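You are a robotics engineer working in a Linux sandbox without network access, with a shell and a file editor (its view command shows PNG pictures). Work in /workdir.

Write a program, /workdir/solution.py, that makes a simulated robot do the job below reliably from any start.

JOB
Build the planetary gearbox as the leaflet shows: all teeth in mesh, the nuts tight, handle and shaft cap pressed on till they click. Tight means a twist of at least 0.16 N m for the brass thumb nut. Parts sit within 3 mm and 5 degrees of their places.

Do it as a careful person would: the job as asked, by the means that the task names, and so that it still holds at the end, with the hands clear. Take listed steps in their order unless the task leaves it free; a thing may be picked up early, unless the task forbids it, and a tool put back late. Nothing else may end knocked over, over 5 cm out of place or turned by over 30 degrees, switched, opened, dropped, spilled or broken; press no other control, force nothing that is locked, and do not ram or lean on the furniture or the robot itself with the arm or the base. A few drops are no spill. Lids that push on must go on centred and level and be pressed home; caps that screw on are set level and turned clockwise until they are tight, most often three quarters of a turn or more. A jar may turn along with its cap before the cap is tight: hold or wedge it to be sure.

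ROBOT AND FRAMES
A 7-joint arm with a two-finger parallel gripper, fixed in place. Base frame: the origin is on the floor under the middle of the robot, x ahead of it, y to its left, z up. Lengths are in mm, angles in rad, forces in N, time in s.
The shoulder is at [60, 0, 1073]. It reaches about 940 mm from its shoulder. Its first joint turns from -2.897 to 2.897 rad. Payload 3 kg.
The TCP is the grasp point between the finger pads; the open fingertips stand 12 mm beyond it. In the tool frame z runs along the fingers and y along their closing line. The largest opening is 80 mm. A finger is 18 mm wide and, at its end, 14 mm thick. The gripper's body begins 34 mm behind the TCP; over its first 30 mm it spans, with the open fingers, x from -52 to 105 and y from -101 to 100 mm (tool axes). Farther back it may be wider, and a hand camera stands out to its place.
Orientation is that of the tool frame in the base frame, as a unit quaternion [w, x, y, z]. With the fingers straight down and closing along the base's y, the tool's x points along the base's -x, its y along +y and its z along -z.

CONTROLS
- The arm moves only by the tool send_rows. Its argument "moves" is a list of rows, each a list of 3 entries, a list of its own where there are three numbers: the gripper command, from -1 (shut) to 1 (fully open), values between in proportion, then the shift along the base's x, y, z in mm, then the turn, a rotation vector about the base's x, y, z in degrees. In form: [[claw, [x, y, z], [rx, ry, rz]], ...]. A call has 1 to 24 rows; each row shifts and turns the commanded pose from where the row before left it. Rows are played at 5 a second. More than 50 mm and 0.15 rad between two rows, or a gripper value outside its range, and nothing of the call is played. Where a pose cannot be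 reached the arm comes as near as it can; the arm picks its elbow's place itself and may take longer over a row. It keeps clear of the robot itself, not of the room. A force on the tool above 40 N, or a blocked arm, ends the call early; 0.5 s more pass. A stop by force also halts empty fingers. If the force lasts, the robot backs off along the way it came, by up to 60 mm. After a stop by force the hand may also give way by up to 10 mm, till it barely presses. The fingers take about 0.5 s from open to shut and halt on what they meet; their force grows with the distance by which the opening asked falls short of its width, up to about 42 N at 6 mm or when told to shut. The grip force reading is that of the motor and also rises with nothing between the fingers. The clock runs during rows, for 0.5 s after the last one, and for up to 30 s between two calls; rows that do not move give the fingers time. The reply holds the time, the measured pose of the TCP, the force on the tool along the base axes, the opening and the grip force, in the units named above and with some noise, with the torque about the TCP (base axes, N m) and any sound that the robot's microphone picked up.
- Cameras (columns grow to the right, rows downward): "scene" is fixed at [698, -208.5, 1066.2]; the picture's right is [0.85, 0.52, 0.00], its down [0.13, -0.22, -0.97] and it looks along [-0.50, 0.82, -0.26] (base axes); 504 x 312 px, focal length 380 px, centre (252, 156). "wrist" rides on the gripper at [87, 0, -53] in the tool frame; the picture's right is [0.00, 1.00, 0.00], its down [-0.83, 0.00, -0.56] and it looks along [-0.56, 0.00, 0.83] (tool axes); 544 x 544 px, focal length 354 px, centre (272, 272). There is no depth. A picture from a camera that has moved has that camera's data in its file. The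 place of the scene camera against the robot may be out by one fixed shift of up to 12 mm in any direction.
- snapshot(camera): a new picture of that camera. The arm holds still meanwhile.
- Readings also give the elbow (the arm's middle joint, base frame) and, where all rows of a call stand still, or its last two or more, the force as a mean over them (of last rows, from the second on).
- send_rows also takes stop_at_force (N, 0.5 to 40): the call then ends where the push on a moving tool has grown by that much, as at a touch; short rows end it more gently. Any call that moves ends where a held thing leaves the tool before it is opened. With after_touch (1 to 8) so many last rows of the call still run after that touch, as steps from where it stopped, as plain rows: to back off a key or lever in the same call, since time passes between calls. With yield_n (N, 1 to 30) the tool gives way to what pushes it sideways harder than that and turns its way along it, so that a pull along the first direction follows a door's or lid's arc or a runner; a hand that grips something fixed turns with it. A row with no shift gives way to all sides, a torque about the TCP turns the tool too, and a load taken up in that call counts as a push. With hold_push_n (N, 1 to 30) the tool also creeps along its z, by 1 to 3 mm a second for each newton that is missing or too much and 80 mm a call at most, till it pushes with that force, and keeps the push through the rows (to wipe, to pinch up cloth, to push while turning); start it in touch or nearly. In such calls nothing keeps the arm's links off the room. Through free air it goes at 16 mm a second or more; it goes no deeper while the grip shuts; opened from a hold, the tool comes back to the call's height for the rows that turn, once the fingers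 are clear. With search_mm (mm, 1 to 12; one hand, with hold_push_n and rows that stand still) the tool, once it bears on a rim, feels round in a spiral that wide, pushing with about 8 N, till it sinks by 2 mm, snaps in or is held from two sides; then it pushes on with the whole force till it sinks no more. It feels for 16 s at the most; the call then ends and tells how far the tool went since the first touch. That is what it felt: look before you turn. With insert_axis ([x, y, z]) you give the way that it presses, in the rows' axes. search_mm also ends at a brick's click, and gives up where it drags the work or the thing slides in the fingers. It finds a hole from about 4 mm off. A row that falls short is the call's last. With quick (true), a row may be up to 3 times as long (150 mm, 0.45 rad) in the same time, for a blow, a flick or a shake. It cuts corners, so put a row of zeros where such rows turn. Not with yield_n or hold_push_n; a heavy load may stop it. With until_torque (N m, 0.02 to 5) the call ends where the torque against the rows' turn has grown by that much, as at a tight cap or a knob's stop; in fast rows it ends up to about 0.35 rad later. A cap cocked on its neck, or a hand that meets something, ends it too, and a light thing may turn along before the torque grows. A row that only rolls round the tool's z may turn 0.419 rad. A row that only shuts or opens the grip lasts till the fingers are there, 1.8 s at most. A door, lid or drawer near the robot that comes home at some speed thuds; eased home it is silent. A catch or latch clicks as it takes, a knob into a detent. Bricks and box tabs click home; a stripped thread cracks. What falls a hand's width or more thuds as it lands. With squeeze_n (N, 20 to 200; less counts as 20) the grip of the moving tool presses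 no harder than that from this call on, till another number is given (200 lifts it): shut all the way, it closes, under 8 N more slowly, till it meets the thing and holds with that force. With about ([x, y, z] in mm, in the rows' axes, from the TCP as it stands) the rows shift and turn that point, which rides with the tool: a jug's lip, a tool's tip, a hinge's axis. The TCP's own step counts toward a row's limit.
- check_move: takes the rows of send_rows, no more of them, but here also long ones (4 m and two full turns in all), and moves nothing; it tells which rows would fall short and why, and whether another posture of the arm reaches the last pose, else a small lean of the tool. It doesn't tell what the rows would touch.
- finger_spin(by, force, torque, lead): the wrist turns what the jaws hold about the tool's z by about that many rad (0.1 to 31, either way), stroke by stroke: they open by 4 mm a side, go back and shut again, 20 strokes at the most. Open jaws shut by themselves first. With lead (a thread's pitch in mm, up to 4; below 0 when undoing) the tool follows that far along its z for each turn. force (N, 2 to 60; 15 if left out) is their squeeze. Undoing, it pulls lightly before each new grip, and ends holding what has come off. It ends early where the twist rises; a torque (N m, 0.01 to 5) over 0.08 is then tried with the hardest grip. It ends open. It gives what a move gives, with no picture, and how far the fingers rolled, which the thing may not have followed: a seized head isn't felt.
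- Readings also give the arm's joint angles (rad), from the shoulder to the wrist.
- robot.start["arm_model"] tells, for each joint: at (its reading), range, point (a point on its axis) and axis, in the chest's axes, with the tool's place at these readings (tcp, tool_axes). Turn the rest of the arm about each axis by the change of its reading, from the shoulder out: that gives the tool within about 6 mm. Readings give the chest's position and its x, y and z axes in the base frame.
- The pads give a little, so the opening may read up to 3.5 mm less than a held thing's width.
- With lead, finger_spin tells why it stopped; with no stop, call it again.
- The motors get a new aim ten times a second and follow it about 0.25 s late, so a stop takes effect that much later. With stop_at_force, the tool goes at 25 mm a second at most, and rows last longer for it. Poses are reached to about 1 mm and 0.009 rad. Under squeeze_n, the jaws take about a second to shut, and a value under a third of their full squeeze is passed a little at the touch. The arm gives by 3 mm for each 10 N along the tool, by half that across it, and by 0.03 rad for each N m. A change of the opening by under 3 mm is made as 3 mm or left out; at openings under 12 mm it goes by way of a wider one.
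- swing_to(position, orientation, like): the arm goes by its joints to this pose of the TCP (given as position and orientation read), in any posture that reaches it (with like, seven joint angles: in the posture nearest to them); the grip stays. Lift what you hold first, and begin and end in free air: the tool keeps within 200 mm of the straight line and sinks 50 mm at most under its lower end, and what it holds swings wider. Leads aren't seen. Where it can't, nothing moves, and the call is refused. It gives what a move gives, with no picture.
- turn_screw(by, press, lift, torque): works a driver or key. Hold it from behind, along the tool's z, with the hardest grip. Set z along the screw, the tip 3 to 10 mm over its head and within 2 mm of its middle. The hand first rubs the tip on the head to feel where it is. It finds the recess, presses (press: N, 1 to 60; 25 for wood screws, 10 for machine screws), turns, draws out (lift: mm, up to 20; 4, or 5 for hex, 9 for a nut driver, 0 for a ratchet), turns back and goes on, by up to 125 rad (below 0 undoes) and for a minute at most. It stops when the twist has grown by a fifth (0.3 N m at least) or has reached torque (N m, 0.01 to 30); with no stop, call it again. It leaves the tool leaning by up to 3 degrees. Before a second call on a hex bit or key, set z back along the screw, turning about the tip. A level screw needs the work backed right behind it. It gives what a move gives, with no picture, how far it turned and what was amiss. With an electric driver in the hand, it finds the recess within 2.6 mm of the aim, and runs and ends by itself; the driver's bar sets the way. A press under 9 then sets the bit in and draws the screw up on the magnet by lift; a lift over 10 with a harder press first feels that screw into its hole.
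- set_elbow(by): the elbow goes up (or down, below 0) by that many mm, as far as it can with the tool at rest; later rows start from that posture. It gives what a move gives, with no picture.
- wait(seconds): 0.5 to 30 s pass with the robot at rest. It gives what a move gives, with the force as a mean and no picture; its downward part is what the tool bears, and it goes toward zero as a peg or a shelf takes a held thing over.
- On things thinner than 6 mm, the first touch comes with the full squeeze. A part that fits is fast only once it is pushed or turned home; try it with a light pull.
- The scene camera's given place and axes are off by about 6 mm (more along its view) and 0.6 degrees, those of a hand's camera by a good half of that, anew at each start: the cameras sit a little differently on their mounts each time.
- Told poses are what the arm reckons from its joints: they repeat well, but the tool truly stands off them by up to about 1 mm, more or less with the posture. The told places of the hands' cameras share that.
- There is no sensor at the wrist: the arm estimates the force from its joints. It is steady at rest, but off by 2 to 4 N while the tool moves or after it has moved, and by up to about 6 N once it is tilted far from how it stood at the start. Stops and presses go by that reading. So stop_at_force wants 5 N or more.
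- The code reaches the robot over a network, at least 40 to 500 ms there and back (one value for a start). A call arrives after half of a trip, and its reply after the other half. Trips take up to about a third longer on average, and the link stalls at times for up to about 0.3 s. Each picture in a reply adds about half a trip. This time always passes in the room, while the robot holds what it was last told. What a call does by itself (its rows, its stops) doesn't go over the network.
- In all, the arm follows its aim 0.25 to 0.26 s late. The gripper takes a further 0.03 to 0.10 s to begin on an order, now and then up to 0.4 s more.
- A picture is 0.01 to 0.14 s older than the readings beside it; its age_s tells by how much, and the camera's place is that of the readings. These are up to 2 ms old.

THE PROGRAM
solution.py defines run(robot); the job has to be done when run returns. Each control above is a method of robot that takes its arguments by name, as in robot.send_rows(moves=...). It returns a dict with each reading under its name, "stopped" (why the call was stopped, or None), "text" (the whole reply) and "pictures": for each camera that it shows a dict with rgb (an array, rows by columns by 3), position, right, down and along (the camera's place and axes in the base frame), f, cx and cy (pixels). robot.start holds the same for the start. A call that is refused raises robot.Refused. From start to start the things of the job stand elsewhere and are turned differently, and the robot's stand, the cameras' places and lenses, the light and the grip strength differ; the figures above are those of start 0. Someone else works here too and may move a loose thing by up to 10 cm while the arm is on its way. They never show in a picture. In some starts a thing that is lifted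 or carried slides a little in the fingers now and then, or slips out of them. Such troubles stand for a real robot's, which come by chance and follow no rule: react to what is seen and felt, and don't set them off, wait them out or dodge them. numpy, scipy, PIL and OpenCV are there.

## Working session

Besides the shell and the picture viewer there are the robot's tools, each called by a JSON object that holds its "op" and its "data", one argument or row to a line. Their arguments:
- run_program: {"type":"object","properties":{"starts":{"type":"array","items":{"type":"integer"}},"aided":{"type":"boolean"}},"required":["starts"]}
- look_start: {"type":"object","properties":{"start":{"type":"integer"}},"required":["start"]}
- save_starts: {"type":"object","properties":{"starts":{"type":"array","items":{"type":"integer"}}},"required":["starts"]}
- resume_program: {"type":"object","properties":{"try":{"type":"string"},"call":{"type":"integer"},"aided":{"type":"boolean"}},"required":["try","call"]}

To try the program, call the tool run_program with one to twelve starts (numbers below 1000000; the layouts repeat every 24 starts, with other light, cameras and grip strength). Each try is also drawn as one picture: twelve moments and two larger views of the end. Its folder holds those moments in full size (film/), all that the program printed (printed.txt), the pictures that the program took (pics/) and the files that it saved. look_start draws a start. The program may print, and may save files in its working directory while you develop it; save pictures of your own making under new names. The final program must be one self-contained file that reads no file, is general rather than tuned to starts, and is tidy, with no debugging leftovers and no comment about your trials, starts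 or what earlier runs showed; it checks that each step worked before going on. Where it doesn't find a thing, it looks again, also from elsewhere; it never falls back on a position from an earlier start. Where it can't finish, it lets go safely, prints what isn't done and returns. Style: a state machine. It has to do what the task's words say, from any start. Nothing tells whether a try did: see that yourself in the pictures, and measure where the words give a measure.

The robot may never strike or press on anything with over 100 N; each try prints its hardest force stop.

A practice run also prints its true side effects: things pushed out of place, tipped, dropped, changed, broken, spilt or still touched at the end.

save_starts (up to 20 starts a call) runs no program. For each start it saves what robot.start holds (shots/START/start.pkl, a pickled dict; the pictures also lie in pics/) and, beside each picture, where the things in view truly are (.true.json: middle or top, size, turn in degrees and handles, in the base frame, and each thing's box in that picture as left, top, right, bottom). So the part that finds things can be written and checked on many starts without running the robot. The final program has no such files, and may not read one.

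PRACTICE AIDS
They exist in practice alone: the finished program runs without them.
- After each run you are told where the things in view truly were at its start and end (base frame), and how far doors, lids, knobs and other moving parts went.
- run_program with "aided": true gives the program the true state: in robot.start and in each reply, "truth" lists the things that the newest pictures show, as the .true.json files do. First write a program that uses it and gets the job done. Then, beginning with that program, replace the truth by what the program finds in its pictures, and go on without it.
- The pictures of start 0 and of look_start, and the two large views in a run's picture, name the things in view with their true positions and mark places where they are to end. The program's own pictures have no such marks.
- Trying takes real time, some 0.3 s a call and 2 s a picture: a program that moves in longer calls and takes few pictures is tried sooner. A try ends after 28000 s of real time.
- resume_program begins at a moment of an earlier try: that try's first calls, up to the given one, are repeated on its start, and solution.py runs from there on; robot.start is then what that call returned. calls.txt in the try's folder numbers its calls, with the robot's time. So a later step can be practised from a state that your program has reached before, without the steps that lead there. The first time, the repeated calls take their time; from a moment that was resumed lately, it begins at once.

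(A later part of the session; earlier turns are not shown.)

```bash
cd /workdir; cat dev/m1_geometry.py dev/m2_shape.py dev/m3_parts.py dev/m4c_clutter.py
```

```text
import functools
import itertools

import cv2
import numpy as np
from scipy import ndimage
from scipy.spatial.transform import Rotation

# ----------------------------------------------------------------------------------------------
# Geometry. Poses are 4 x 4 matrices, lengths are in mm and angles in degrees.
# ----------------------------------------------------------------------------------------------

UP = np.array([0.0, 0.0, 1.0])


def unit(v):
    v = np.asarray(v, float)
    return v / np.maximum(np.linalg.norm(v, axis=-1, keepdims=True), 1e-12)


def shift(*xyz):
    pose = np.eye(4)
    pose[:3, 3] = xyz[0] if len(xyz) == 1 else xyz
    return pose


def turn(axis, angle):
    pose = np.eye(4)
    axis = np.eye(3)["xyz".index(axis)] if isinstance(axis, str) else unit(axis)
    pose[:3, :3] = Rotation.from_rotvec(axis * angle, degrees=True).as_matrix()
    return pose


def nudge(step):
    """The pose that a shift and a rotation vector (six numbers) make."""
    pose = shift(step[:3])
    pose[:3, :3] = Rotation.from_rotvec(step[3:6], degrees=True).as_matrix()
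    return pose


def difference(pose, start):
    """The shift and the rotation vector, in the outer frame, that lead from start to pose."""
    rotation = Rotation.from_matrix(pose[:3, :3] @ start[:3, :3].T).as_rotvec(degrees=True)
    return np.r_[pose[:3, 3] - start[:3, 3], rotation]


def moved(pose, step):
    """The inverse of difference: the pose after a shift and a turn about its own origin."""
    result = nudge(np.r_[0, 0, 0, step[3:6]]) @ pose
    result[:3, 3] = pose[:3, 3] + step[:3]
    return result


def inverse(pose):
    result = np.eye(4)
    result[:3, :3] = pose[:3, :3].T
    result[:3, 3] = -pose[:3, :3].T @ pose[:3, 3]
    return result


def apply(pose, points):
    return np.asarray(points, float) @ pose[:3, :3].T + pose[:3, 3]


def polar(radius, angle, z=0.0):
    return np.array([radius * np.cos(np.radians(angle)), radius * np.sin(np.radians(angle)), z])


def bearing_of(vector):
    return float(np.degrees(np.arctan2(vector[1], vector[0])))


def yaw_of(pose):
    return bearing_of(pose[:3, 0])


def tilt_of(pose):
    return float(np.degrees(np.arccos(np.clip(pose[2, 2], -1, 1))))


def wrap(angle, period=360.0):
    return (angle + period / 2) % period - period / 2


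def apart(a, b):
    """The level distance between two poses or points."""
    a, b = (np.asarray(v)[:2, 3] if np.ndim(v) == 2 else np.asarray(v)[:2] for v in (a, b))
    return float(np.linalg.norm(a - b))


def level(pose):
    """The same pose with its z axis set upright."""
    return moved(pose, np.r_[0, 0, 0, swing(pose[:3, 2], UP)])


def swing(a, b):
    """The shortest rotation vector that takes direction a to direction b."""
    normal = np.cross(a, b)
    return unit(normal) * np.degrees(np.arctan2(np.linalg.norm(normal), np.dot(a, b)))


# ----------------------------------------------------------------------------------------------
# Shapes. Every part is a stack of upright prisms, some of them holes.
# ----------------------------------------------------------------------------------------------

def circle(diameter, centre=(0, 0), corners=None):
    corners = corners or int(np.clip(diameter * 3, 48, 240))
    angles = np.arange(corners) * 2 * np.pi / corners
    return np.c_[np.cos(angles), np.sin(angles)] * diameter / 2 + np.asarray(centre)[:2]


def rotated(outline, angle):
    return np.asarray(outline, float) @ turn("z", angle)[:2, :2].T


def box(x0, x1, y0, y1):
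    return np.array([[x0, y0], [x1, y0], [x1, y1], [x0, y1]], float)


def toothed(count, flank, phase=0.0):
    """A gear's outline from one flank of a tooth, given as rising (radius, half width) pairs."""
    tooth = [(r, -w) for r, w in flank] + [(r, w) for r, w in flank[::-1]]
    return np.vstack([rotated(tooth, phase + 360.0 * k / count) for k in range(count)])


class Shape:
    """A rigid body: a map of its columns for solid tests and samples of its edges and faces."""

    CELL = 0.2

    def __init__(self, solids, holes=(), marks=(), spacing=1.0):
        self.prisms = [(o, z0, z1, 1) for o, z0, z1 in solids] + [(o, z0, z1, -1) for o, z0, z1 in holes]
        corners = np.vstack([prism[0] for prism in self.prisms])
        self.origin = corners.min(0) - 1
        self._map_columns(np.ceil((corners.max(0) + 1 - self.origin) / self.CELL).astype(int))
        self.bottom, self.top = min(s[1] for s in solids), max(s[2] for s in solids)
        self.radius = float(np.linalg.norm(corners, axis=1).max())
        self.middle = np.array([0, 0, (self.bottom + self.top) / 2])
        self.reach = float(np.hypot(self.radius, (self.top - self.bottom) / 2))
        self._sample(spacing)
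        self.cloud = np.vstack([self.point[self.sharp][::2], self.skin[::7]])
        for outline, z, facing in marks:
            self._paint(np.c_[outline, np.full(len(outline), z)], facing)

    def _map_columns(self, size):
        self.low = np.full(size[::-1], np.inf, np.float32)
        self.high = -self.low
        for outline, z0, z1, sign in self.prisms:
            mask = np.zeros(self.low.shape, np.uint8)
            cv2.fillPoly(mask, [np.round((outline - self.origin) / self.CELL * 16).astype(np.int32)], 1, shift=4)
            mask = mask > 0
            if sign > 0:
                self.low[mask] = np.minimum(self.low[mask], z0)
                self.high[mask] = np.maximum(self.high[mask], z1)
            else:
                from_below, from_above = mask & (self.low > z0 - 0.01), mask & (self.high < z1 + 0.01)
                self.low[from_below] = z1
                self.high[from_above] = z0

    def contains(self, points):
        cell = np.round((points[..., :2] - self.origin) / self.CELL).astype(int)
        column = np.clip(cell[..., 0], 0, self.low.shape[1] - 1)
        row = np.clip(cell[..., 1], 0, self.low.shape[0] - 1)
        return (points[..., 2] > self.low[row, column]) & (points[..., 2] < self.high[row, column])

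    def _sample(self, spacing):
        edges, faces = [], []
        for index, (outline, z0, z1, sign) in enumerate(self.prisms):
            start = np.c_[outline, np.zeros(len(outline))]
            side = np.roll(start, -1, 0) - start
            length = np.linalg.norm(side, axis=1)
            normal = sign * np.cross(unit(side), UP)
            ends = np.cumsum(length)
            along = (np.arange(int(ends[-1] / spacing)) + 0.5) * ends[-1] / int(ends[-1] / spacing)
            k = np.searchsorted(ends, along)
            rim = start[k] + unit(side)[k] * (along - ends[k] + length[k])[:, None]
            for z, facing in ((z0, -sign), (z1, sign)) if sign > 0 else ((z0, -1), (z1, 1)):
                edges.append((rim + z * UP, unit(side)[k], normal[k], np.tile(facing * UP, (len(k), 1)), index))
            before = np.roll(normal, 1, 0)
            convex = sign * np.cross(before, normal)[:, 2] > -0.1
            for z in np.arange(z0 + spacing / 2, z1, spacing):
                edges.append((start[convex] + z * UP, np.tile(UP, (convex.sum(), 1)), before[convex], normal[convex], index))
            for z in np.arange(z0 + spacing, z1 - spacing / 2, 2 * spacing):
                faces.append((rim[::2] + z * UP, normal[k][::2]))
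        point, tangent, first, second = (np.vstack([e[i] for e in edges]) for i in range(4))
        prism = np.concatenate([np.full(len(e[0]), e[4]) for e in edges])
        sharp = np.sum(first * second, 1) < 0.8
        real = self.contains(point - 0.35 * (first + second)) & ~self.contains(point + 0.35 * (first + second))
        for a, b in ((first, second), (second, first)):
            real &= ~(sharp & self.contains(point + 0.45 * a - 0.35 * b))
        self.point, self.tangent, self.first, self.second, self.sharp, self.prism = (
            values[real] for values in (point, tangent, first, second, sharp, prism))
        stride = int(1.5 * spacing / self.CELL)
        rows, columns = np.nonzero((self.high > self.low)[::stride, ::stride])
        xy = np.c_[columns, rows] * stride * self.CELL + self.origin
        for heights, facing in ((self.high, UP), (self.low, -UP)):
            faces.append((np.c_[xy, heights[rows * stride, columns * stride]], np.tile(facing, (len(xy), 1))))
        skin, outward = (np.vstack([f[i] for f in faces]) for i in range(2))
        bare = self.contains(skin - 0.35 * outward) & ~self.contains(skin + 0.35 * outward)
        self.skin, self.outward = skin[bare], outward[bare]

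    def _paint(self, line, facing):
        """Adds a line where the colour changes on a level face."""
        normal = np.tile(facing * UP, (len(line), 1))
        self.point = np.vstack([self.point, line])
        self.tangent = np.vstack([self.tangent, unit(np.roll(line, -1, 0) - np.roll(line, 1, 0))])
        self.first, self.second = np.vstack([self.first, normal]), np.vstack([self.second, normal])
        self.sharp = np.r_[self.sharp, np.ones(len(line), bool)]
        self.prism = np.r_[self.prism, np.full(len(line), -1)]

    def meets(self, points, rays):
        """Tells for each point whether its ray meets the body (all in the body's frame)."""
        nearest = np.sum((self.middle - points) * rays, 1)
        half = self.reach ** 2 - np.sum((self.middle - points) ** 2, 1) + nearest ** 2
        near = np.nonzero((half > 0) & (nearest + np.sqrt(np.abs(half)) > 0))[0]
        met = np.zeros(len(points), bool)
        if len(near):
            enter = np.maximum(nearest[near] - np.sqrt(half[near]), 0)
            leave = nearest[near] + np.sqrt(half[near])
            steps = np.linspace(0, 1, int(np.clip(2 * self.reach, 40, 110))) ** 1.5
            depth = enter[:, None] + (leave - enter)[:, None] * steps
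            met[near] = self.contains(points[near, None] + rays[near, None] * depth[..., None]).any(1)
        return met


# ----------------------------------------------------------------------------------------------
# The parts, each in its own frame: z from its underside, x along its first arm, lug or tooth.
# ----------------------------------------------------------------------------------------------

THIRDS = (0, 120, 240)
POST_RADIUS, PIN_RADIUS, CRANK_RADIUS = 74.0, 36.0, 40.0
TEETH = toothed(12, [(13.1, 1.6), (17, 1.8), (20.85, 0.5)])


def rod(diameter, bottom, top, centre=(0, 0)):
    return circle(diameter, centre), bottom, top


def rods(diameter, bottom, top, radius):
    return [rod(diameter, bottom, top, polar(radius, angle)) for angle in THIRDS]


def spokes(length, bottom, top):
    return [(rotated(box(0, length, -7.9, 7.9), angle), bottom, top) for angle in THIRDS]


def hexagon(across, bottom, top):
    return rotated(circle(across / np.cos(np.pi / 6), corners=6), 30), bottom, top


FOOT = Shape([rod(175.6, 1.5, 12), rod(7.63, 12, 85.9), *rods(15.6, 12, 25.8, POST_RADIUS),
              *rods(7.63, 25.8, 60.4, POST_RADIUS), *rods(5.9, 60.4, 72.3, POST_RADIUS)], spacing=1.5)
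COLLAR = Shape([rod(21.8, 0.2, 7.8)], [rod(8.7, 0.2, 7.8)], spacing=0.7)
CARRIER = Shape([rod(25.6, 0.2, 5.8), *spokes(43.8, 0.2, 5.8), *rods(7.65, 5.8, 23.3, PIN_RADIUS)], [rod(8.3, 0.2, 5.8)])
BEARING = Shape([rod(21.8, 0.1, 6.9)], [rod(8.5, 0.1, 6.9)], spacing=0.7,
                marks=[(circle(d), z, facing) for d in (11.2, 18.4) for z, facing in ((0.1, -1), (6.9, 1))])
RING = Shape([rod(131.6, 0.15, 13.85), *rods(21.6, 0.15, 13.85, POST_RADIUS)],
             [(toothed(36, [(51.8, 3.9), (57, 2.0)], 5), 0.15, 13.85), *rods(9.8, 0.15, 13.85, POST_RADIUS)])
PLANET = Shape([(TEETH, 0.3, 11.8), rod(28.3, 0.3, 12.9), rod(19.55, 12.9, 23.3)],
               [rod(22.4, 0.3, 7), rod(9.8, 7, 23.3)], spacing=0.8)
SUN = Shape([(TEETH, 0.2, 12.4), rod(28.3, 0.2, 13.4), rod(20, 13.4, 37.2), hexagon(15, 37.2, 49.3)],
            [rod(8.4, 0.2, 49.3)], spacing=0.8)
HEXAGON = Shape([hexagon(15, 37.2, 49.3)], [rod(8.4, 37.2, 49.3)], spacing=0.6)
SLEEVE = Shape([rod(15.85, 0.1, 13.9)], [rod(8.35, 0.1, 13.9)], spacing=0.7)
BRIDGE = Shape([rod(37.5, 0.25, 7.75), *spokes(POST_RADIUS, 0.25, 7.75), *rods(21.7, 0.25, 7.75, POST_RADIUS)],
               [rod(22.5, 0.25, 7.75), *rods(9.8, 0.25, 7.75, POST_RADIUS)])
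NUT = Shape([rod(15, 0.1, 2.8), rod(23.2, 2.8, 12.8)], [rod(6.6, 0.1, 12.8)], spacing=0.7)
CRANK = Shape([rod(26.9, 0.1, 10), (box(-34.7, 48.75, -7.9, 7.9), 0.1, 10), rod(28.2, 0.1, 14.5, (-34.7, 0)),
               rod(6.9, 10, 23.2, (CRANK_RADIUS, 0))], [hexagon(15.7, 0.1, 10)])
CAP = Shape([rod(17.65, 0.1, 12.3)], [rod(8, 0.1, 10)], spacing=0.7)
HANDLE = Shape([rod(17.5, 0.1, 21.8), rod(14.5, 21.8, 23.7)], [rod(7.5, 0.1, 14)], spacing=0.7)

FINGER = Shape([(box(-9.3, 9.3, -0.3, 14.5), -6.5, 12.3)]
               + [(box(-10.5, 10.5, 7.5 + 2.2 * k, 16 + 2 * k), -9.5 - 3 * k, -6.5 - 3 * k) for k in range(12)], spacing=2)
FINGER_LINES = (((9.1, 1.5, 9.75), (9.1, 11.5, 9.75)), ((-9.1, 1.5, -5.15), (-9.1, 6.5, -5.15)),
                ((9.1, 9.38, 8.25), (9.1, 9.49, -3.65)), ((9.1, 14.15, 8.25), (9.1, 14.28, -3.65)))


def finger_places(gap):
    return [turn("z", side) @ shift(0, gap / 2, 0) for side in (0, 180)]


def finger_edges(gap):
    """Points on the fingers' edges that the hand camera sees, and their directions (tool frame)."""
    point = np.vstack([np.linspace(a, b, 16) for a, b in FINGER_LINES]) + [0, gap / 2, 0]
    tangent = np.vstack([np.tile(unit(np.subtract(b, a)), (16, 1)) for a, b in FINGER_LINES])
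    return np.vstack([point, point * [1, -1, 1]]), np.vstack([tangent, tangent * [1, -1, 1]])


def ramp(value, low, high):
    return np.clip((value - low) / (high - low), 0, 1)


def tinted(hue, strength, width=13.0):
    """A paint: how well a picture's hue, saturation and brightness agree with a colour."""
    return lambda h, s, b: np.exp(-0.5 * (wrap(h - hue) / width) ** 4) * ramp(s, 0.45 * strength, strength)


def grey(dark, dim, bright, glaring):
    return lambda h, s, b: ramp(s, 0.26, 0.12) * ramp(b, dark, dim) * ramp(b, glaring, bright)


def brass(h, s, b):
    """Polished brass is yellow, or white where it mirrors a lamp."""
    return np.maximum(tinted(-80, 0.7, 17)(h, s - 0.45 * ramp(s, 0.7, 0.4) * s, b), ramp(b, 0.9, 1.0))


def round_grips(height, width):
    return [((0, 0, height), yaw, width) for yaw in range(0, 360, 15)]


def arm_grips(height, radii):
    return [(polar(r, a, height), a + side, 16) for r in radii for a in THIRDS for side in (0, 180)]


class Kind:
    """A sort of part: how it looks, after what turn it looks the same, and where it can be held."""

    def __init__(self, name, shape, paint, period=0, grips=(), count=1, reversible=False, painted=None):
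        self.name, self.shape, self.paint, self.period = name, shape, paint, period
        self.grips, self.count, self.reversible = grips, count, reversible
        chance = np.random.default_rng(0)
        skin = chance.permutation(np.nonzero(painted(shape.skin) if painted else np.ones(len(shape.skin)))[0])
        self.skin, self.outward = shape.skin[skin[:130]], shape.outward[skin[:130]]
        rim = chance.permutation(np.nonzero(shape.sharp & (shape.prism >= 0))[0])[:110]
        self.rim, self.first, self.second = shape.point[rim], shape.first[rim], shape.second[rim]
        self.template = self._template()

    def _template(self):
        """The part from above, averaged over all turns and less its mean, on a 2 mm grid."""
        line = np.arange(-int(self.shape.radius / 2) - 4, int(self.shape.radius / 2) + 5) * 2.0
        radius = np.hypot(*np.meshgrid(line, line))
        rings = np.arange(0, line[-1] + 1)
        points = np.array([[polar(r, a, self.shape.bottom + 3) for a in range(0, 360, 3)] for r in rings])
        cover = np.interp(radius, rings, self.shape.contains(points).mean(1))
        inside = (radius <= line[-1]) & (radius >= line[-1] - 20 if self.shape is FOOT else True)
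        template = (cover - cover[inside].mean()) * inside
        return (template / np.sum(template * cover)).astype(np.float32)


KINDS = {kind.name: kind for kind in (
    Kind("carrier", CARRIER, tinted(-83, 0.85), 120, arm_grips(1, (29,)), painted=lambda p: p[:, 2] < 6),
    Kind("crank", CRANK, tinted(-5, 0.6), 360, [((0, 0, 1.5), yaw, 27) for yaw in (0, 180)]),
    Kind("bridge", BRIDGE, tinted(130, 0.4, 16), 120, arm_grips(0.5, (31, 50)), reversible=True),
    Kind("ring", RING, grey(-1.6, -0.6, 0.45, 0.9), 120, reversible=True, grips=[
        (polar(58.6, a + b, 2), a + b + side, 14.5) for a in THIRDS for b in range(25, 100, 10) for side in (90, -90)]),
    Kind("planet", PLANET, tinted(-45, 0.65), 30, round_grips(14.5, 20), 3),
    Kind("sun", SUN, tinted(180, 0.45, 16), 60, round_grips(26, 20)),
    Kind("collar", COLLAR, tinted(60, 0.4, 18), 0, round_grips(1.5, 22), reversible=True),
    Kind("cap", CAP, tinted(-146, 0.55), 0, round_grips(3, 18)),
    Kind("nut", NUT, brass, 0, round_grips(3.5, 24), 3),
    Kind("bearing", BEARING, tinted(-8, 0.45, 16), 0, round_grips(0, 22), 3, True,
         lambda p: np.abs(np.hypot(p[:, 0], p[:, 1]) - 7.4) < 1.4),
    Kind("sleeve", SLEEVE, grey(-0.9, 0.45, 2, 3), 0, round_grips(3, 16), 3, True),
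    Kind("handle", HANDLE, grey(-9, -8, -0.9, -0.4), 0, round_grips(9, 18)))}
BASE = Kind("foot", FOOT, lambda h, s, b: ramp(b, 0.8, -2.2), 120)
CLOTH = tinted(180, 0.3, 25)


def wood(h, s, b):
    return tinted(-60, 0.26, 16)(h, s, b) * ramp(s, 0.6, 0.48)


# ----------------------------------------------------------------------------------------------
# The surroundings: the leaflet and the cloth to keep clear of, the boards to put things down on.
# ----------------------------------------------------------------------------------------------

TABLE, BOARD = 740.0, 8.0


def stereo_points(views):
    """Points of anything with a pattern, from features that two views share."""
    sift, points = cv2.SIFT_create(900, contrastThreshold=0.015), [np.zeros((0, 3))]
    features = [sift.detectAndCompute(view.rgb.mean(2).astype(np.uint8), view.free) for view in views]
    for (a, (spots_a, marks_a)), (b, (spots_b, marks_b)) in itertools.combinations(zip(views, features), 2):
        base = b.eye[:3, 3] - a.eye[:3, 3]
        if len(spots_a) < 2 or len(spots_b) < 2 or not 50 < np.linalg.norm(base) < 330:
            continue
        pairs = [m for m, n in cv2.BFMatcher().knnMatch(marks_a, marks_b, k=2) if m.distance < 0.8 * n.distance]
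        if pairs:
            ray_a = a.rays([spots_a[m.queryIdx].pt for m in pairs])
            ray_b = b.rays([spots_b[m.trainIdx].pt for m in pairs])
            normal = np.cross(ray_a, ray_b)
            length = np.sum(np.cross(base, ray_b) * normal, 1) / (np.sum(normal ** 2, 1) + 1e-12)
            good = (np.abs(unit(normal) @ base) < 2) & (length > 80) & (length < 800)
            points.append(a.eye[:3, 3] + ray_a[good] * length[good, None])
    return np.vstack(points)


def leaflet_points(views, table):
    """Points on the steep printed sheet that stands on the table, if the views show one."""
    points = stereo_points(views)
    points = points[points[:, 2] > table + 15]
    chance, best = np.random.default_rng(0), points[:0]
    for _ in range(1500 if len(points) > 15 else 0):
        a, b, c = points[chance.choice(len(points), 3, replace=False)]
        normal = np.cross(b - a, c - a)
        near = points[np.abs((points - a) @ unit(normal)) < 4]
        if np.linalg.norm(normal) > 1000 and 0.2 < abs(unit(normal)[2]) < 0.75 and len(near) > len(best):
            best = near
    if len(best) < 15:
        return points[:0]
    middle = best.mean(0)
    normal = np.linalg.svd(best - middle, full_matrices=False)[2][2]
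    along = unit(np.cross(UP, normal))
    upward = np.cross(normal, along)
    left, right = np.percentile((best - middle) @ along, [1, 99])
    spare = max(50, 420 - (right - left))
    across, up = np.meshgrid(np.arange(left - spare, right + spare, 8), np.arange(0, 310, 8))
    bottom = middle + upward * (table - middle[2]) / upward[2]
    return bottom + across.reshape(-1, 1) * along + up.reshape(-1, 1) * upward


def patches(cover, smallest):
    """The connected patches of a plan view that have at least so many cells."""
    labels, count = ndimage.label(ndimage.binary_opening(cover > 0.5, iterations=2))
    return [labels == k for k in range(1, count + 1) if np.sum(labels == k) >= smallest]


class Surroundings:
    """What the survey shows of the table besides the parts."""

    def __init__(self, views, foot):
        self.table = foot[2, 3]
        self.leaflet = leaflet_points(views, self.table)
        ground, cover = plan_view(CLOTH, views, foot[:3, 3], 660, self.table + 10, 4)
        heaps = [np.zeros((0, 3))]
        for patch in patches(cover, 420):
            height = np.minimum(25 + 8 * ndimage.distance_transform_edt(ndimage.binary_closing(patch, iterations=3)), 115)
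            heaps.append((ground + height[..., None] * UP)[patch][::3])
        self.cloth = np.vstack(heaps)
        ground, cover = plan_view(wood, views, foot[:3, 3], 660, self.table + BOARD, 4)
        boards, room = np.zeros(cover.shape, np.uint8), np.zeros(cover.shape)
        for patch in patches(cover, 1200):
            corners = cv2.boxPoints(cv2.minAreaRect(np.argwhere(patch)[:, ::-1].astype(np.int32)))
            cv2.fillConvexPoly(boards, np.round(corners).astype(np.int32), 1)
            room += 4 * ndimage.distance_transform_edt(patch)
        self.boards = ground[::2, ::2][boards[::2, ::2] > 0] - 2.5 * UP
        self.spots, self.room = ground[::3, ::3][room[::3, ::3] > 20], room[::3, ::3][room[::3, ::3] > 20]
        self.points = np.vstack([self.leaflet, self.cloth, self.boards])

    def covers(self, point):
        """Tells whether a point lies under the leaflet or the cloth."""
        tall = np.vstack([self.leaflet[self.leaflet[:, 2] > self.table + 10], self.cloth[self.cloth[:, 2] > self.table + 55]])
        return bool(np.any(np.linalg.norm(tall[:, :2] - point[:2], axis=1) < 9))
```

```bash
cd /workdir; for s in 0 1 4 7; do echo == $s; grep -A2 "TWIST" runs/024_start$s/log.txt | grep -v "send_rows\|miss\|^--\|=====" | cut -c1-260; done; cat dev/lg.py; cat dev/ck.py; cat dev/x9.py
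```

```text
== 0
TWIST 0.28 [ 0.14  0.23  0.12  0.09  0.11  0.09 -0.04 -0.03  0.14  0.16  0.3   0.27  0.14  0.26  0.19  0.15  0.07  0.06 -0.07 -0.19 -0.01  0.08  0.15  0.23]
TWIST 0.09 [ 0.13  0.3   0.27  0.3   0.24  0.28  0.26 -0.01 -0.03  0.01  0.14  0.09  0.25  0.24  0.26  0.23  0.26  0.02  0.03 -0.05  0.01 -0.08 -0.16 -0.02]
TWIST 0.16 [-0.18  0.08]
TWIST 0.36 [-0.1  -0.08 -0.03  0.09  0.19]
TWIST 0.28 [-0.15 -0.1  -0.17 -0.11  0.05 -0.    0.1 ]
== 1
TWIST 0.36 [-0.04  0.04 -0.04 -0.1  -0.09  0.15  0.19  0.2 ]
TWIST 0.25 [-0.05 -0.15 -0.02  0.25]
== 4
TWIST 0.19 [0.01 0.23 0.3 ]
TWIST 0.15 [ 0.02 -0.06  0.07 -0.12  0.06  0.14  0.22  0.11  0.09  0.22  0.14  0.11  0.16  0.17  0.12  0.1   0.26  0.29]
TWIST 0.2 [ 0.04  0.13  0.09  0.07 -0.07  0.01  0.17  0.08  0.11  0.22  0.19  0.18  0.14  0.15  0.14  0.11  0.18  0.15  0.27  0.38]
TWIST 0.16 [-0.15  0.02  0.08  0.04  0.04  0.1 ]
TWIST 0.14 [ 0.09  0.13  0.13  0.14  0.07  0.03 -0.06 -0.02 -0.06  0.09  0.24  0.24  0.28  0.18  0.12  0.08  0.11  0.16  0.04  0.03  0.08  0.05  0.13  0.17]
TWIST 0.06 [-0.07  0.1   0.11  0.17]
TWIST 0.29 [0.02 0.28]
TWIST 0.23 [-0.06  0.15  0.09  0.24]
== 7
TWIST 0.16 [ 0.11  0.2   0.21  0.1   0.02  0.06  0.11 -0.01 -0.02  0.19  0.25  0.27  0.31  0.27  0.17  0.07  0.1   0.09  0.12  0.04 -0.03  0.02  0.12  0.19]
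TWIST 0.24 [0.02 0.02 0.   0.13 0.23 0.3 ]
TWIST 0.17 [0.02 0.27]
TWIST 0.29 [ 0.04 -0.05  0.2   0.26  0.34]
TWIST 0.15 [-0.11 -0.01  0.15]
TWIST 0.19 [ 0.    0.04  0.02 -0.08  0.06 -0.03  0.2   0.26]
TWIST 0.16 [ 0.16  0.19  0.16  0.15  0.05  0.06  0.08  0.09  0.23  0.28  0.21  0.22  0.13  0.06  0.02  0.03  0.01 -0.07  0.11  0.18  0.23  0.3   0.23  0.21]
TWIST 0.17 [ 0.18  0.07  0.18  0.1   0.15 -0.04 -0.04 -0.    0.08  0.19  0.24  0.29  0.27  0.31  0.12  0.16  0.07  0.02 -0.08  0.04  0.08  0.14  0.27  0.19]
TWIST 0.24 [ 0.13  0.14  0.15  0.18  0.06 -0.02 -0.03 -0.02  0.01  0.15  0.13  0.11  0.04  0.07  0.02  0.08  0.04 -0.   -0.1  -0.08  0.04  0.26  0.26  0.31]
"""lg.py RUN [from_call to_call] : compact log. Without a range: one line per part attempt."""
import sys,re
L=open(f'/workdir/runs/{sys.argv[1]}/log.txt').read().split('\n')
if len(sys.argv)==2:
    out='';last=None
    for l in L:
        if l.startswith('====='):
            w=l.split()
            if w[1]=='choose' or last is None: out+=f'\n{w[-1]:>4} t{float(w[3]):.0f} {w[2]}:'
            else: out+=' '+w[1][:5]
            last=w[1]
        elif l.startswith('SETBACK'): out+=' <'+l[8:30]+'>'
        elif l.startswith('DROPPED'): out+=' !DROP'
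        elif 'thud' in l: out+=' (thud)'
        elif 'out of reach' in l: out+=' (reach)'
    print(out)
else:
    a,b=int(sys.argv[2]),int(sys.argv[3]); on=False; full='-v' in sys.argv
    for l in L:
        if l.startswith('====='): on=a<=int(l.split()[-1])<b
        if not on or l.startswith('   miss'): continue
        if l.startswith('send_rows'):
            if not full and 'hold_push' not in l and re.search(r'q7 \S+ *(mean force.*)?$',l): continue
            l=re.sub(r"'insert_axis': \[.*?\]|'yield_n': 2, |mean force: \[.*?\]|send_rows | T\[.*?\]",'',l)
        print(re.sub(r' +',' ',re.sub(r'(\.\d\d)\d+',r'\1',l.replace('np.float64','')))[:230])
"""helpers: load a checkpoint offline"""
exec(open('/workdir/dev/rv.py').read().split("if __name__")[0])
exec(open('/workdir/dev/devhead.py').read())
def note(*a):
    if VERB[0]: print(*a)
VERB=[0]
def mark(*a): pass
class _R:
    class Refused(Exception): pass
def ck(run,call,state=None):
    job,_=restore(_R(),run,call,state); return job
import os as _os, time as _time, random as _random
NAMES=dict(collar='collar',carrier='carrier',bearing='ball bearing',ring='ring gear',planet='planet gear',sun='sun gear',sleeve='sleeve',bridge='bridge',nut='nut',crank='crank',cap='cap',handle='handle')
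def truth(job,tag):
    name=job.box.step.kind.name; out=[]
    for cam in ('scene',):
        for t in job.robot.snapshot(camera=cam).get("truth") or []:
            if name in t['name'] and 'stand' not in t['name'] and not(name=='crank' and 'handle' in t['name']): out.append((t.get('centre'),t.get('tilt')))
    note("TRUTH",tag,name,out)
class Drops(Job):
    """pick, drop on the way, recover until it is held in a way that fits, put back"""
    todo=None
    def run(self):
        self.rng=_random.Random(int(_os.getcwd().split('start')[-1]))
        return Job.run(self)
    def choose(self):
        b=self.box
        if self.todo is None:
            self.all={s.kind.name:s for s in b.steps[::-1]}
            self.todo=list(TODO); self.rng.shuffle(self.todo); return self.next_one
        b.crank.phase=-240; self.hexagon_seen=True; self.carrier_turn=lambda:0; self.freeing_turn=lambda p:0
        return Job.choose(self)
    def next_one(self):
        note("REAL",_time.time(),_time.process_time())
        while self.todo and not any(p.kind.name==self.todo[-1] for p in self.loose): self.todo.pop()
        if not self.todo: self.todo=False; return self.withdraw
        self.box.steps=[self.all[self.todo.pop()]]; self.dropped=False
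        self.setbacks=self.blocked=self.misses=0; self.started=False; self.part=None
        return self.choose
    def carry(self):
        arm=self.arm; step=self.box.step
        if self.dropped or not self.placing(self.held,self.width):
            place=self.placing(self.held,self.width)
            if not place: return self.set_down
            truth(self,"recovered"); note("RESULT ok",step.kind.name,"setbacks",self.setbacks)
            self.set_down(); return self.next_one
        self.dropped=True
        place=self.placing(self.held,self.width)
        goal=shift(0,0,94-step.height)@self.box.seat(step,place[1])@inverse(self.held)
        if self.rng.random()<0.55 and step.kind.period<=60: goal=goal@turn('y',self.rng.choice((-25,40)))
        follow=arm.follow; plan=[]
        arm.follow=lambda c:plan.extend(c) or True
        self.travel(goal); del arm.follow
        poses=[]; play=arm.play; arm.play=lambda p:poses.extend(p); arm.follow(plan); del arm.play
        ok=[k for k,p in enumerate(poses) if apart(p,self.box.foot)>self.rng.choice((70,100,100,120)) and k>=2] or [2]
        k=self.rng.choice(ok[len(ok)//3:]); poses=poses[:k+2][:24]
        steps=[difference(p,q) for q,p in zip([arm.aim]+poses,poses)]
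        arm.call("send_rows",moves=[[-1 if i<k else 0.3,s[:3].tolist(),s[3:].tolist()] for i,s in enumerate(steps)]); arm.opening=52
        arm.call("wait",seconds=2); note("TESTDROP",step.kind.name,"from foot",round(apart(arm.pose,self.box.foot))); truth(self,"dropped")
        raise Dropped
    def withdraw(self):
        if self.todo is False or self.todo is None: return Job.withdraw(self)
        truth(self,"stuck"); note("RESULT STUCK",self.box.step.kind.name); Job.withdraw(self); self.held=None
        if self.part in self.loose: self.lost=self.part; self.part.kind=type('K',(),dict(name='lost',shape=self.part.kind.shape))()
        return self.next_one
TODO=['nut']*4+['planet']*3+['sleeve']*2+['bearing']*2+['sun','cap','cap','handle','collar','carrier','crank','ring','bridge']
class Timed(Job):
    def choose(self):
        note("REAL",_time.time(),_time.process_time()); return Job.choose(self)
def run(robot):
    (Drops if int(_os.getcwd().split('start')[-1])>=24 else Timed)(_Counted(robot)).run()
```

```bash
cd /workdir; python dev/lg.py 024_start0 | tail -22; python dev/lg.py 024_start7 | tail -32
```

```text
 246 t415 planet: appro take carry align align lower relea retre check
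 269 t450 planet: appro searc <it cannot be found>
 277 t467 planet: appro searc <it cannot be found>
 285 t484 planet: appro searc <it cannot be found>
 299 t517 planet: appro take carry align <its seat keeps moving> align lower relea retre check
 320 t554 sun: appro take carry align lower relea retre check
 337 t588 sleeve: appro take carry align lower relea retre check
 355 t618 sleeve: appro take carry align lower relea retre check
 373 t649 sleeve: appro take carry align lower relea retre check
 394 t679 bridge: appro take carry align lower relea retre check
 413 t706 nut: appro take carry align align lower spin tight retre check
 500 t853 nut: appro take carry align align lower spin tight spin tight spin tight retre check
 612 t1049 nut: appro take carry align align lower spin tight retre check
 665 t1160 crank: sight
 669 t1168 crank: appro take carry align lower relea retre check
 686 t1196 cap: tell_
 688 t1200 cap: appro take carry align align start press retre check
 722 t1253 handle: steer <the crank does not sta>
 731 t1264 handle: tell_
 735 t1284 handle: appro take carry set_d <it cannot be held in a>
 748 t1318 handle: appro take carry align align start press retre check
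 779 t1376 False: inspe withd repor
  34 t56 collar: appro searc <it cannot be found>
  42 t93 collar: appro take carry align lower relea retre check
  62 t132 carrier: appro take carry align lower back_ <it does not go onto it> align lower relea retre check
 116 t217 bearing: appro take carry align align start press retre check
 154 t297 bearing: steer <the carrier does not s>
 164 t312 bearing: appro take carry align align start press retre check
 204 t389 bearing: appro take carry align align start press retre check
 243 t463 ring: steer <the carrier does not s>
 252 t476 ring: appro take carry align lower back_ <it does not go onto it> align lower relea retre check
 285 t534 planet: appro take carry align align lower relea retre check
 308 t571 planet: appro searc <it cannot be found>
 316 t587 planet: appro take carry align align lower relea retre check
 339 t627 planet: appro take carry set_d <it cannot be held in a>
 351 t656 planet: appro take carry align align lower relea retre check
 374 t695 sun: appro take carry align lower relea retre check
 391 t725 sleeve: appro take carry align lower relea retre check
 412 t762 sleeve: appro take carry align lower relea retre check
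 431 t796 sleeve: appro take carry align lower relea retre check
 449 t829 bridge: appro take carry align lower relea retre check
 468 t860 nut: appro take carry align align lower spin tight spin tight retre check
 573 t1057 nut: appro take carry align align lower spin tight spin tight retre check
 635 t1203 nut: appro take carry align align lower spin tight spin tight spin tight spin tight spin tight retre check
 871 t1601 crank: sight
 875 t1611 crank: appro take carry align lower relea retre check
 892 t1641 cap: tell_
 894 t1646 cap: appro take carry align align start press retre check
 928 t1711 handle: steer <the crank does not sta>
 937 t1724 handle: tell_
 943 t1752 handle: appro take carry set_d <it cannot be held in a>
 956 t1790 handle: appro take carry align align start back_ <it does not go onto it> carry align align start back_ <it does not go onto it> carry align align start back_ <it does not go onto it> set_d <it cannot be held in a>
1018 t1948 handle: appro take carry align align start back_ <it does not go onto it> carry align align start back_ <it does not go onto it> carry align align start back_ <it does not go onto it> set_d <it cannot be held in a>
1075 t2113 handle: appro take carry align <the gearbox cannot be > carry align <the gearbox cannot be > carry align <the gearbox cannot be > carry align <the gearbox cannot be > carry align <the gearbox cannot be > withd repor
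```

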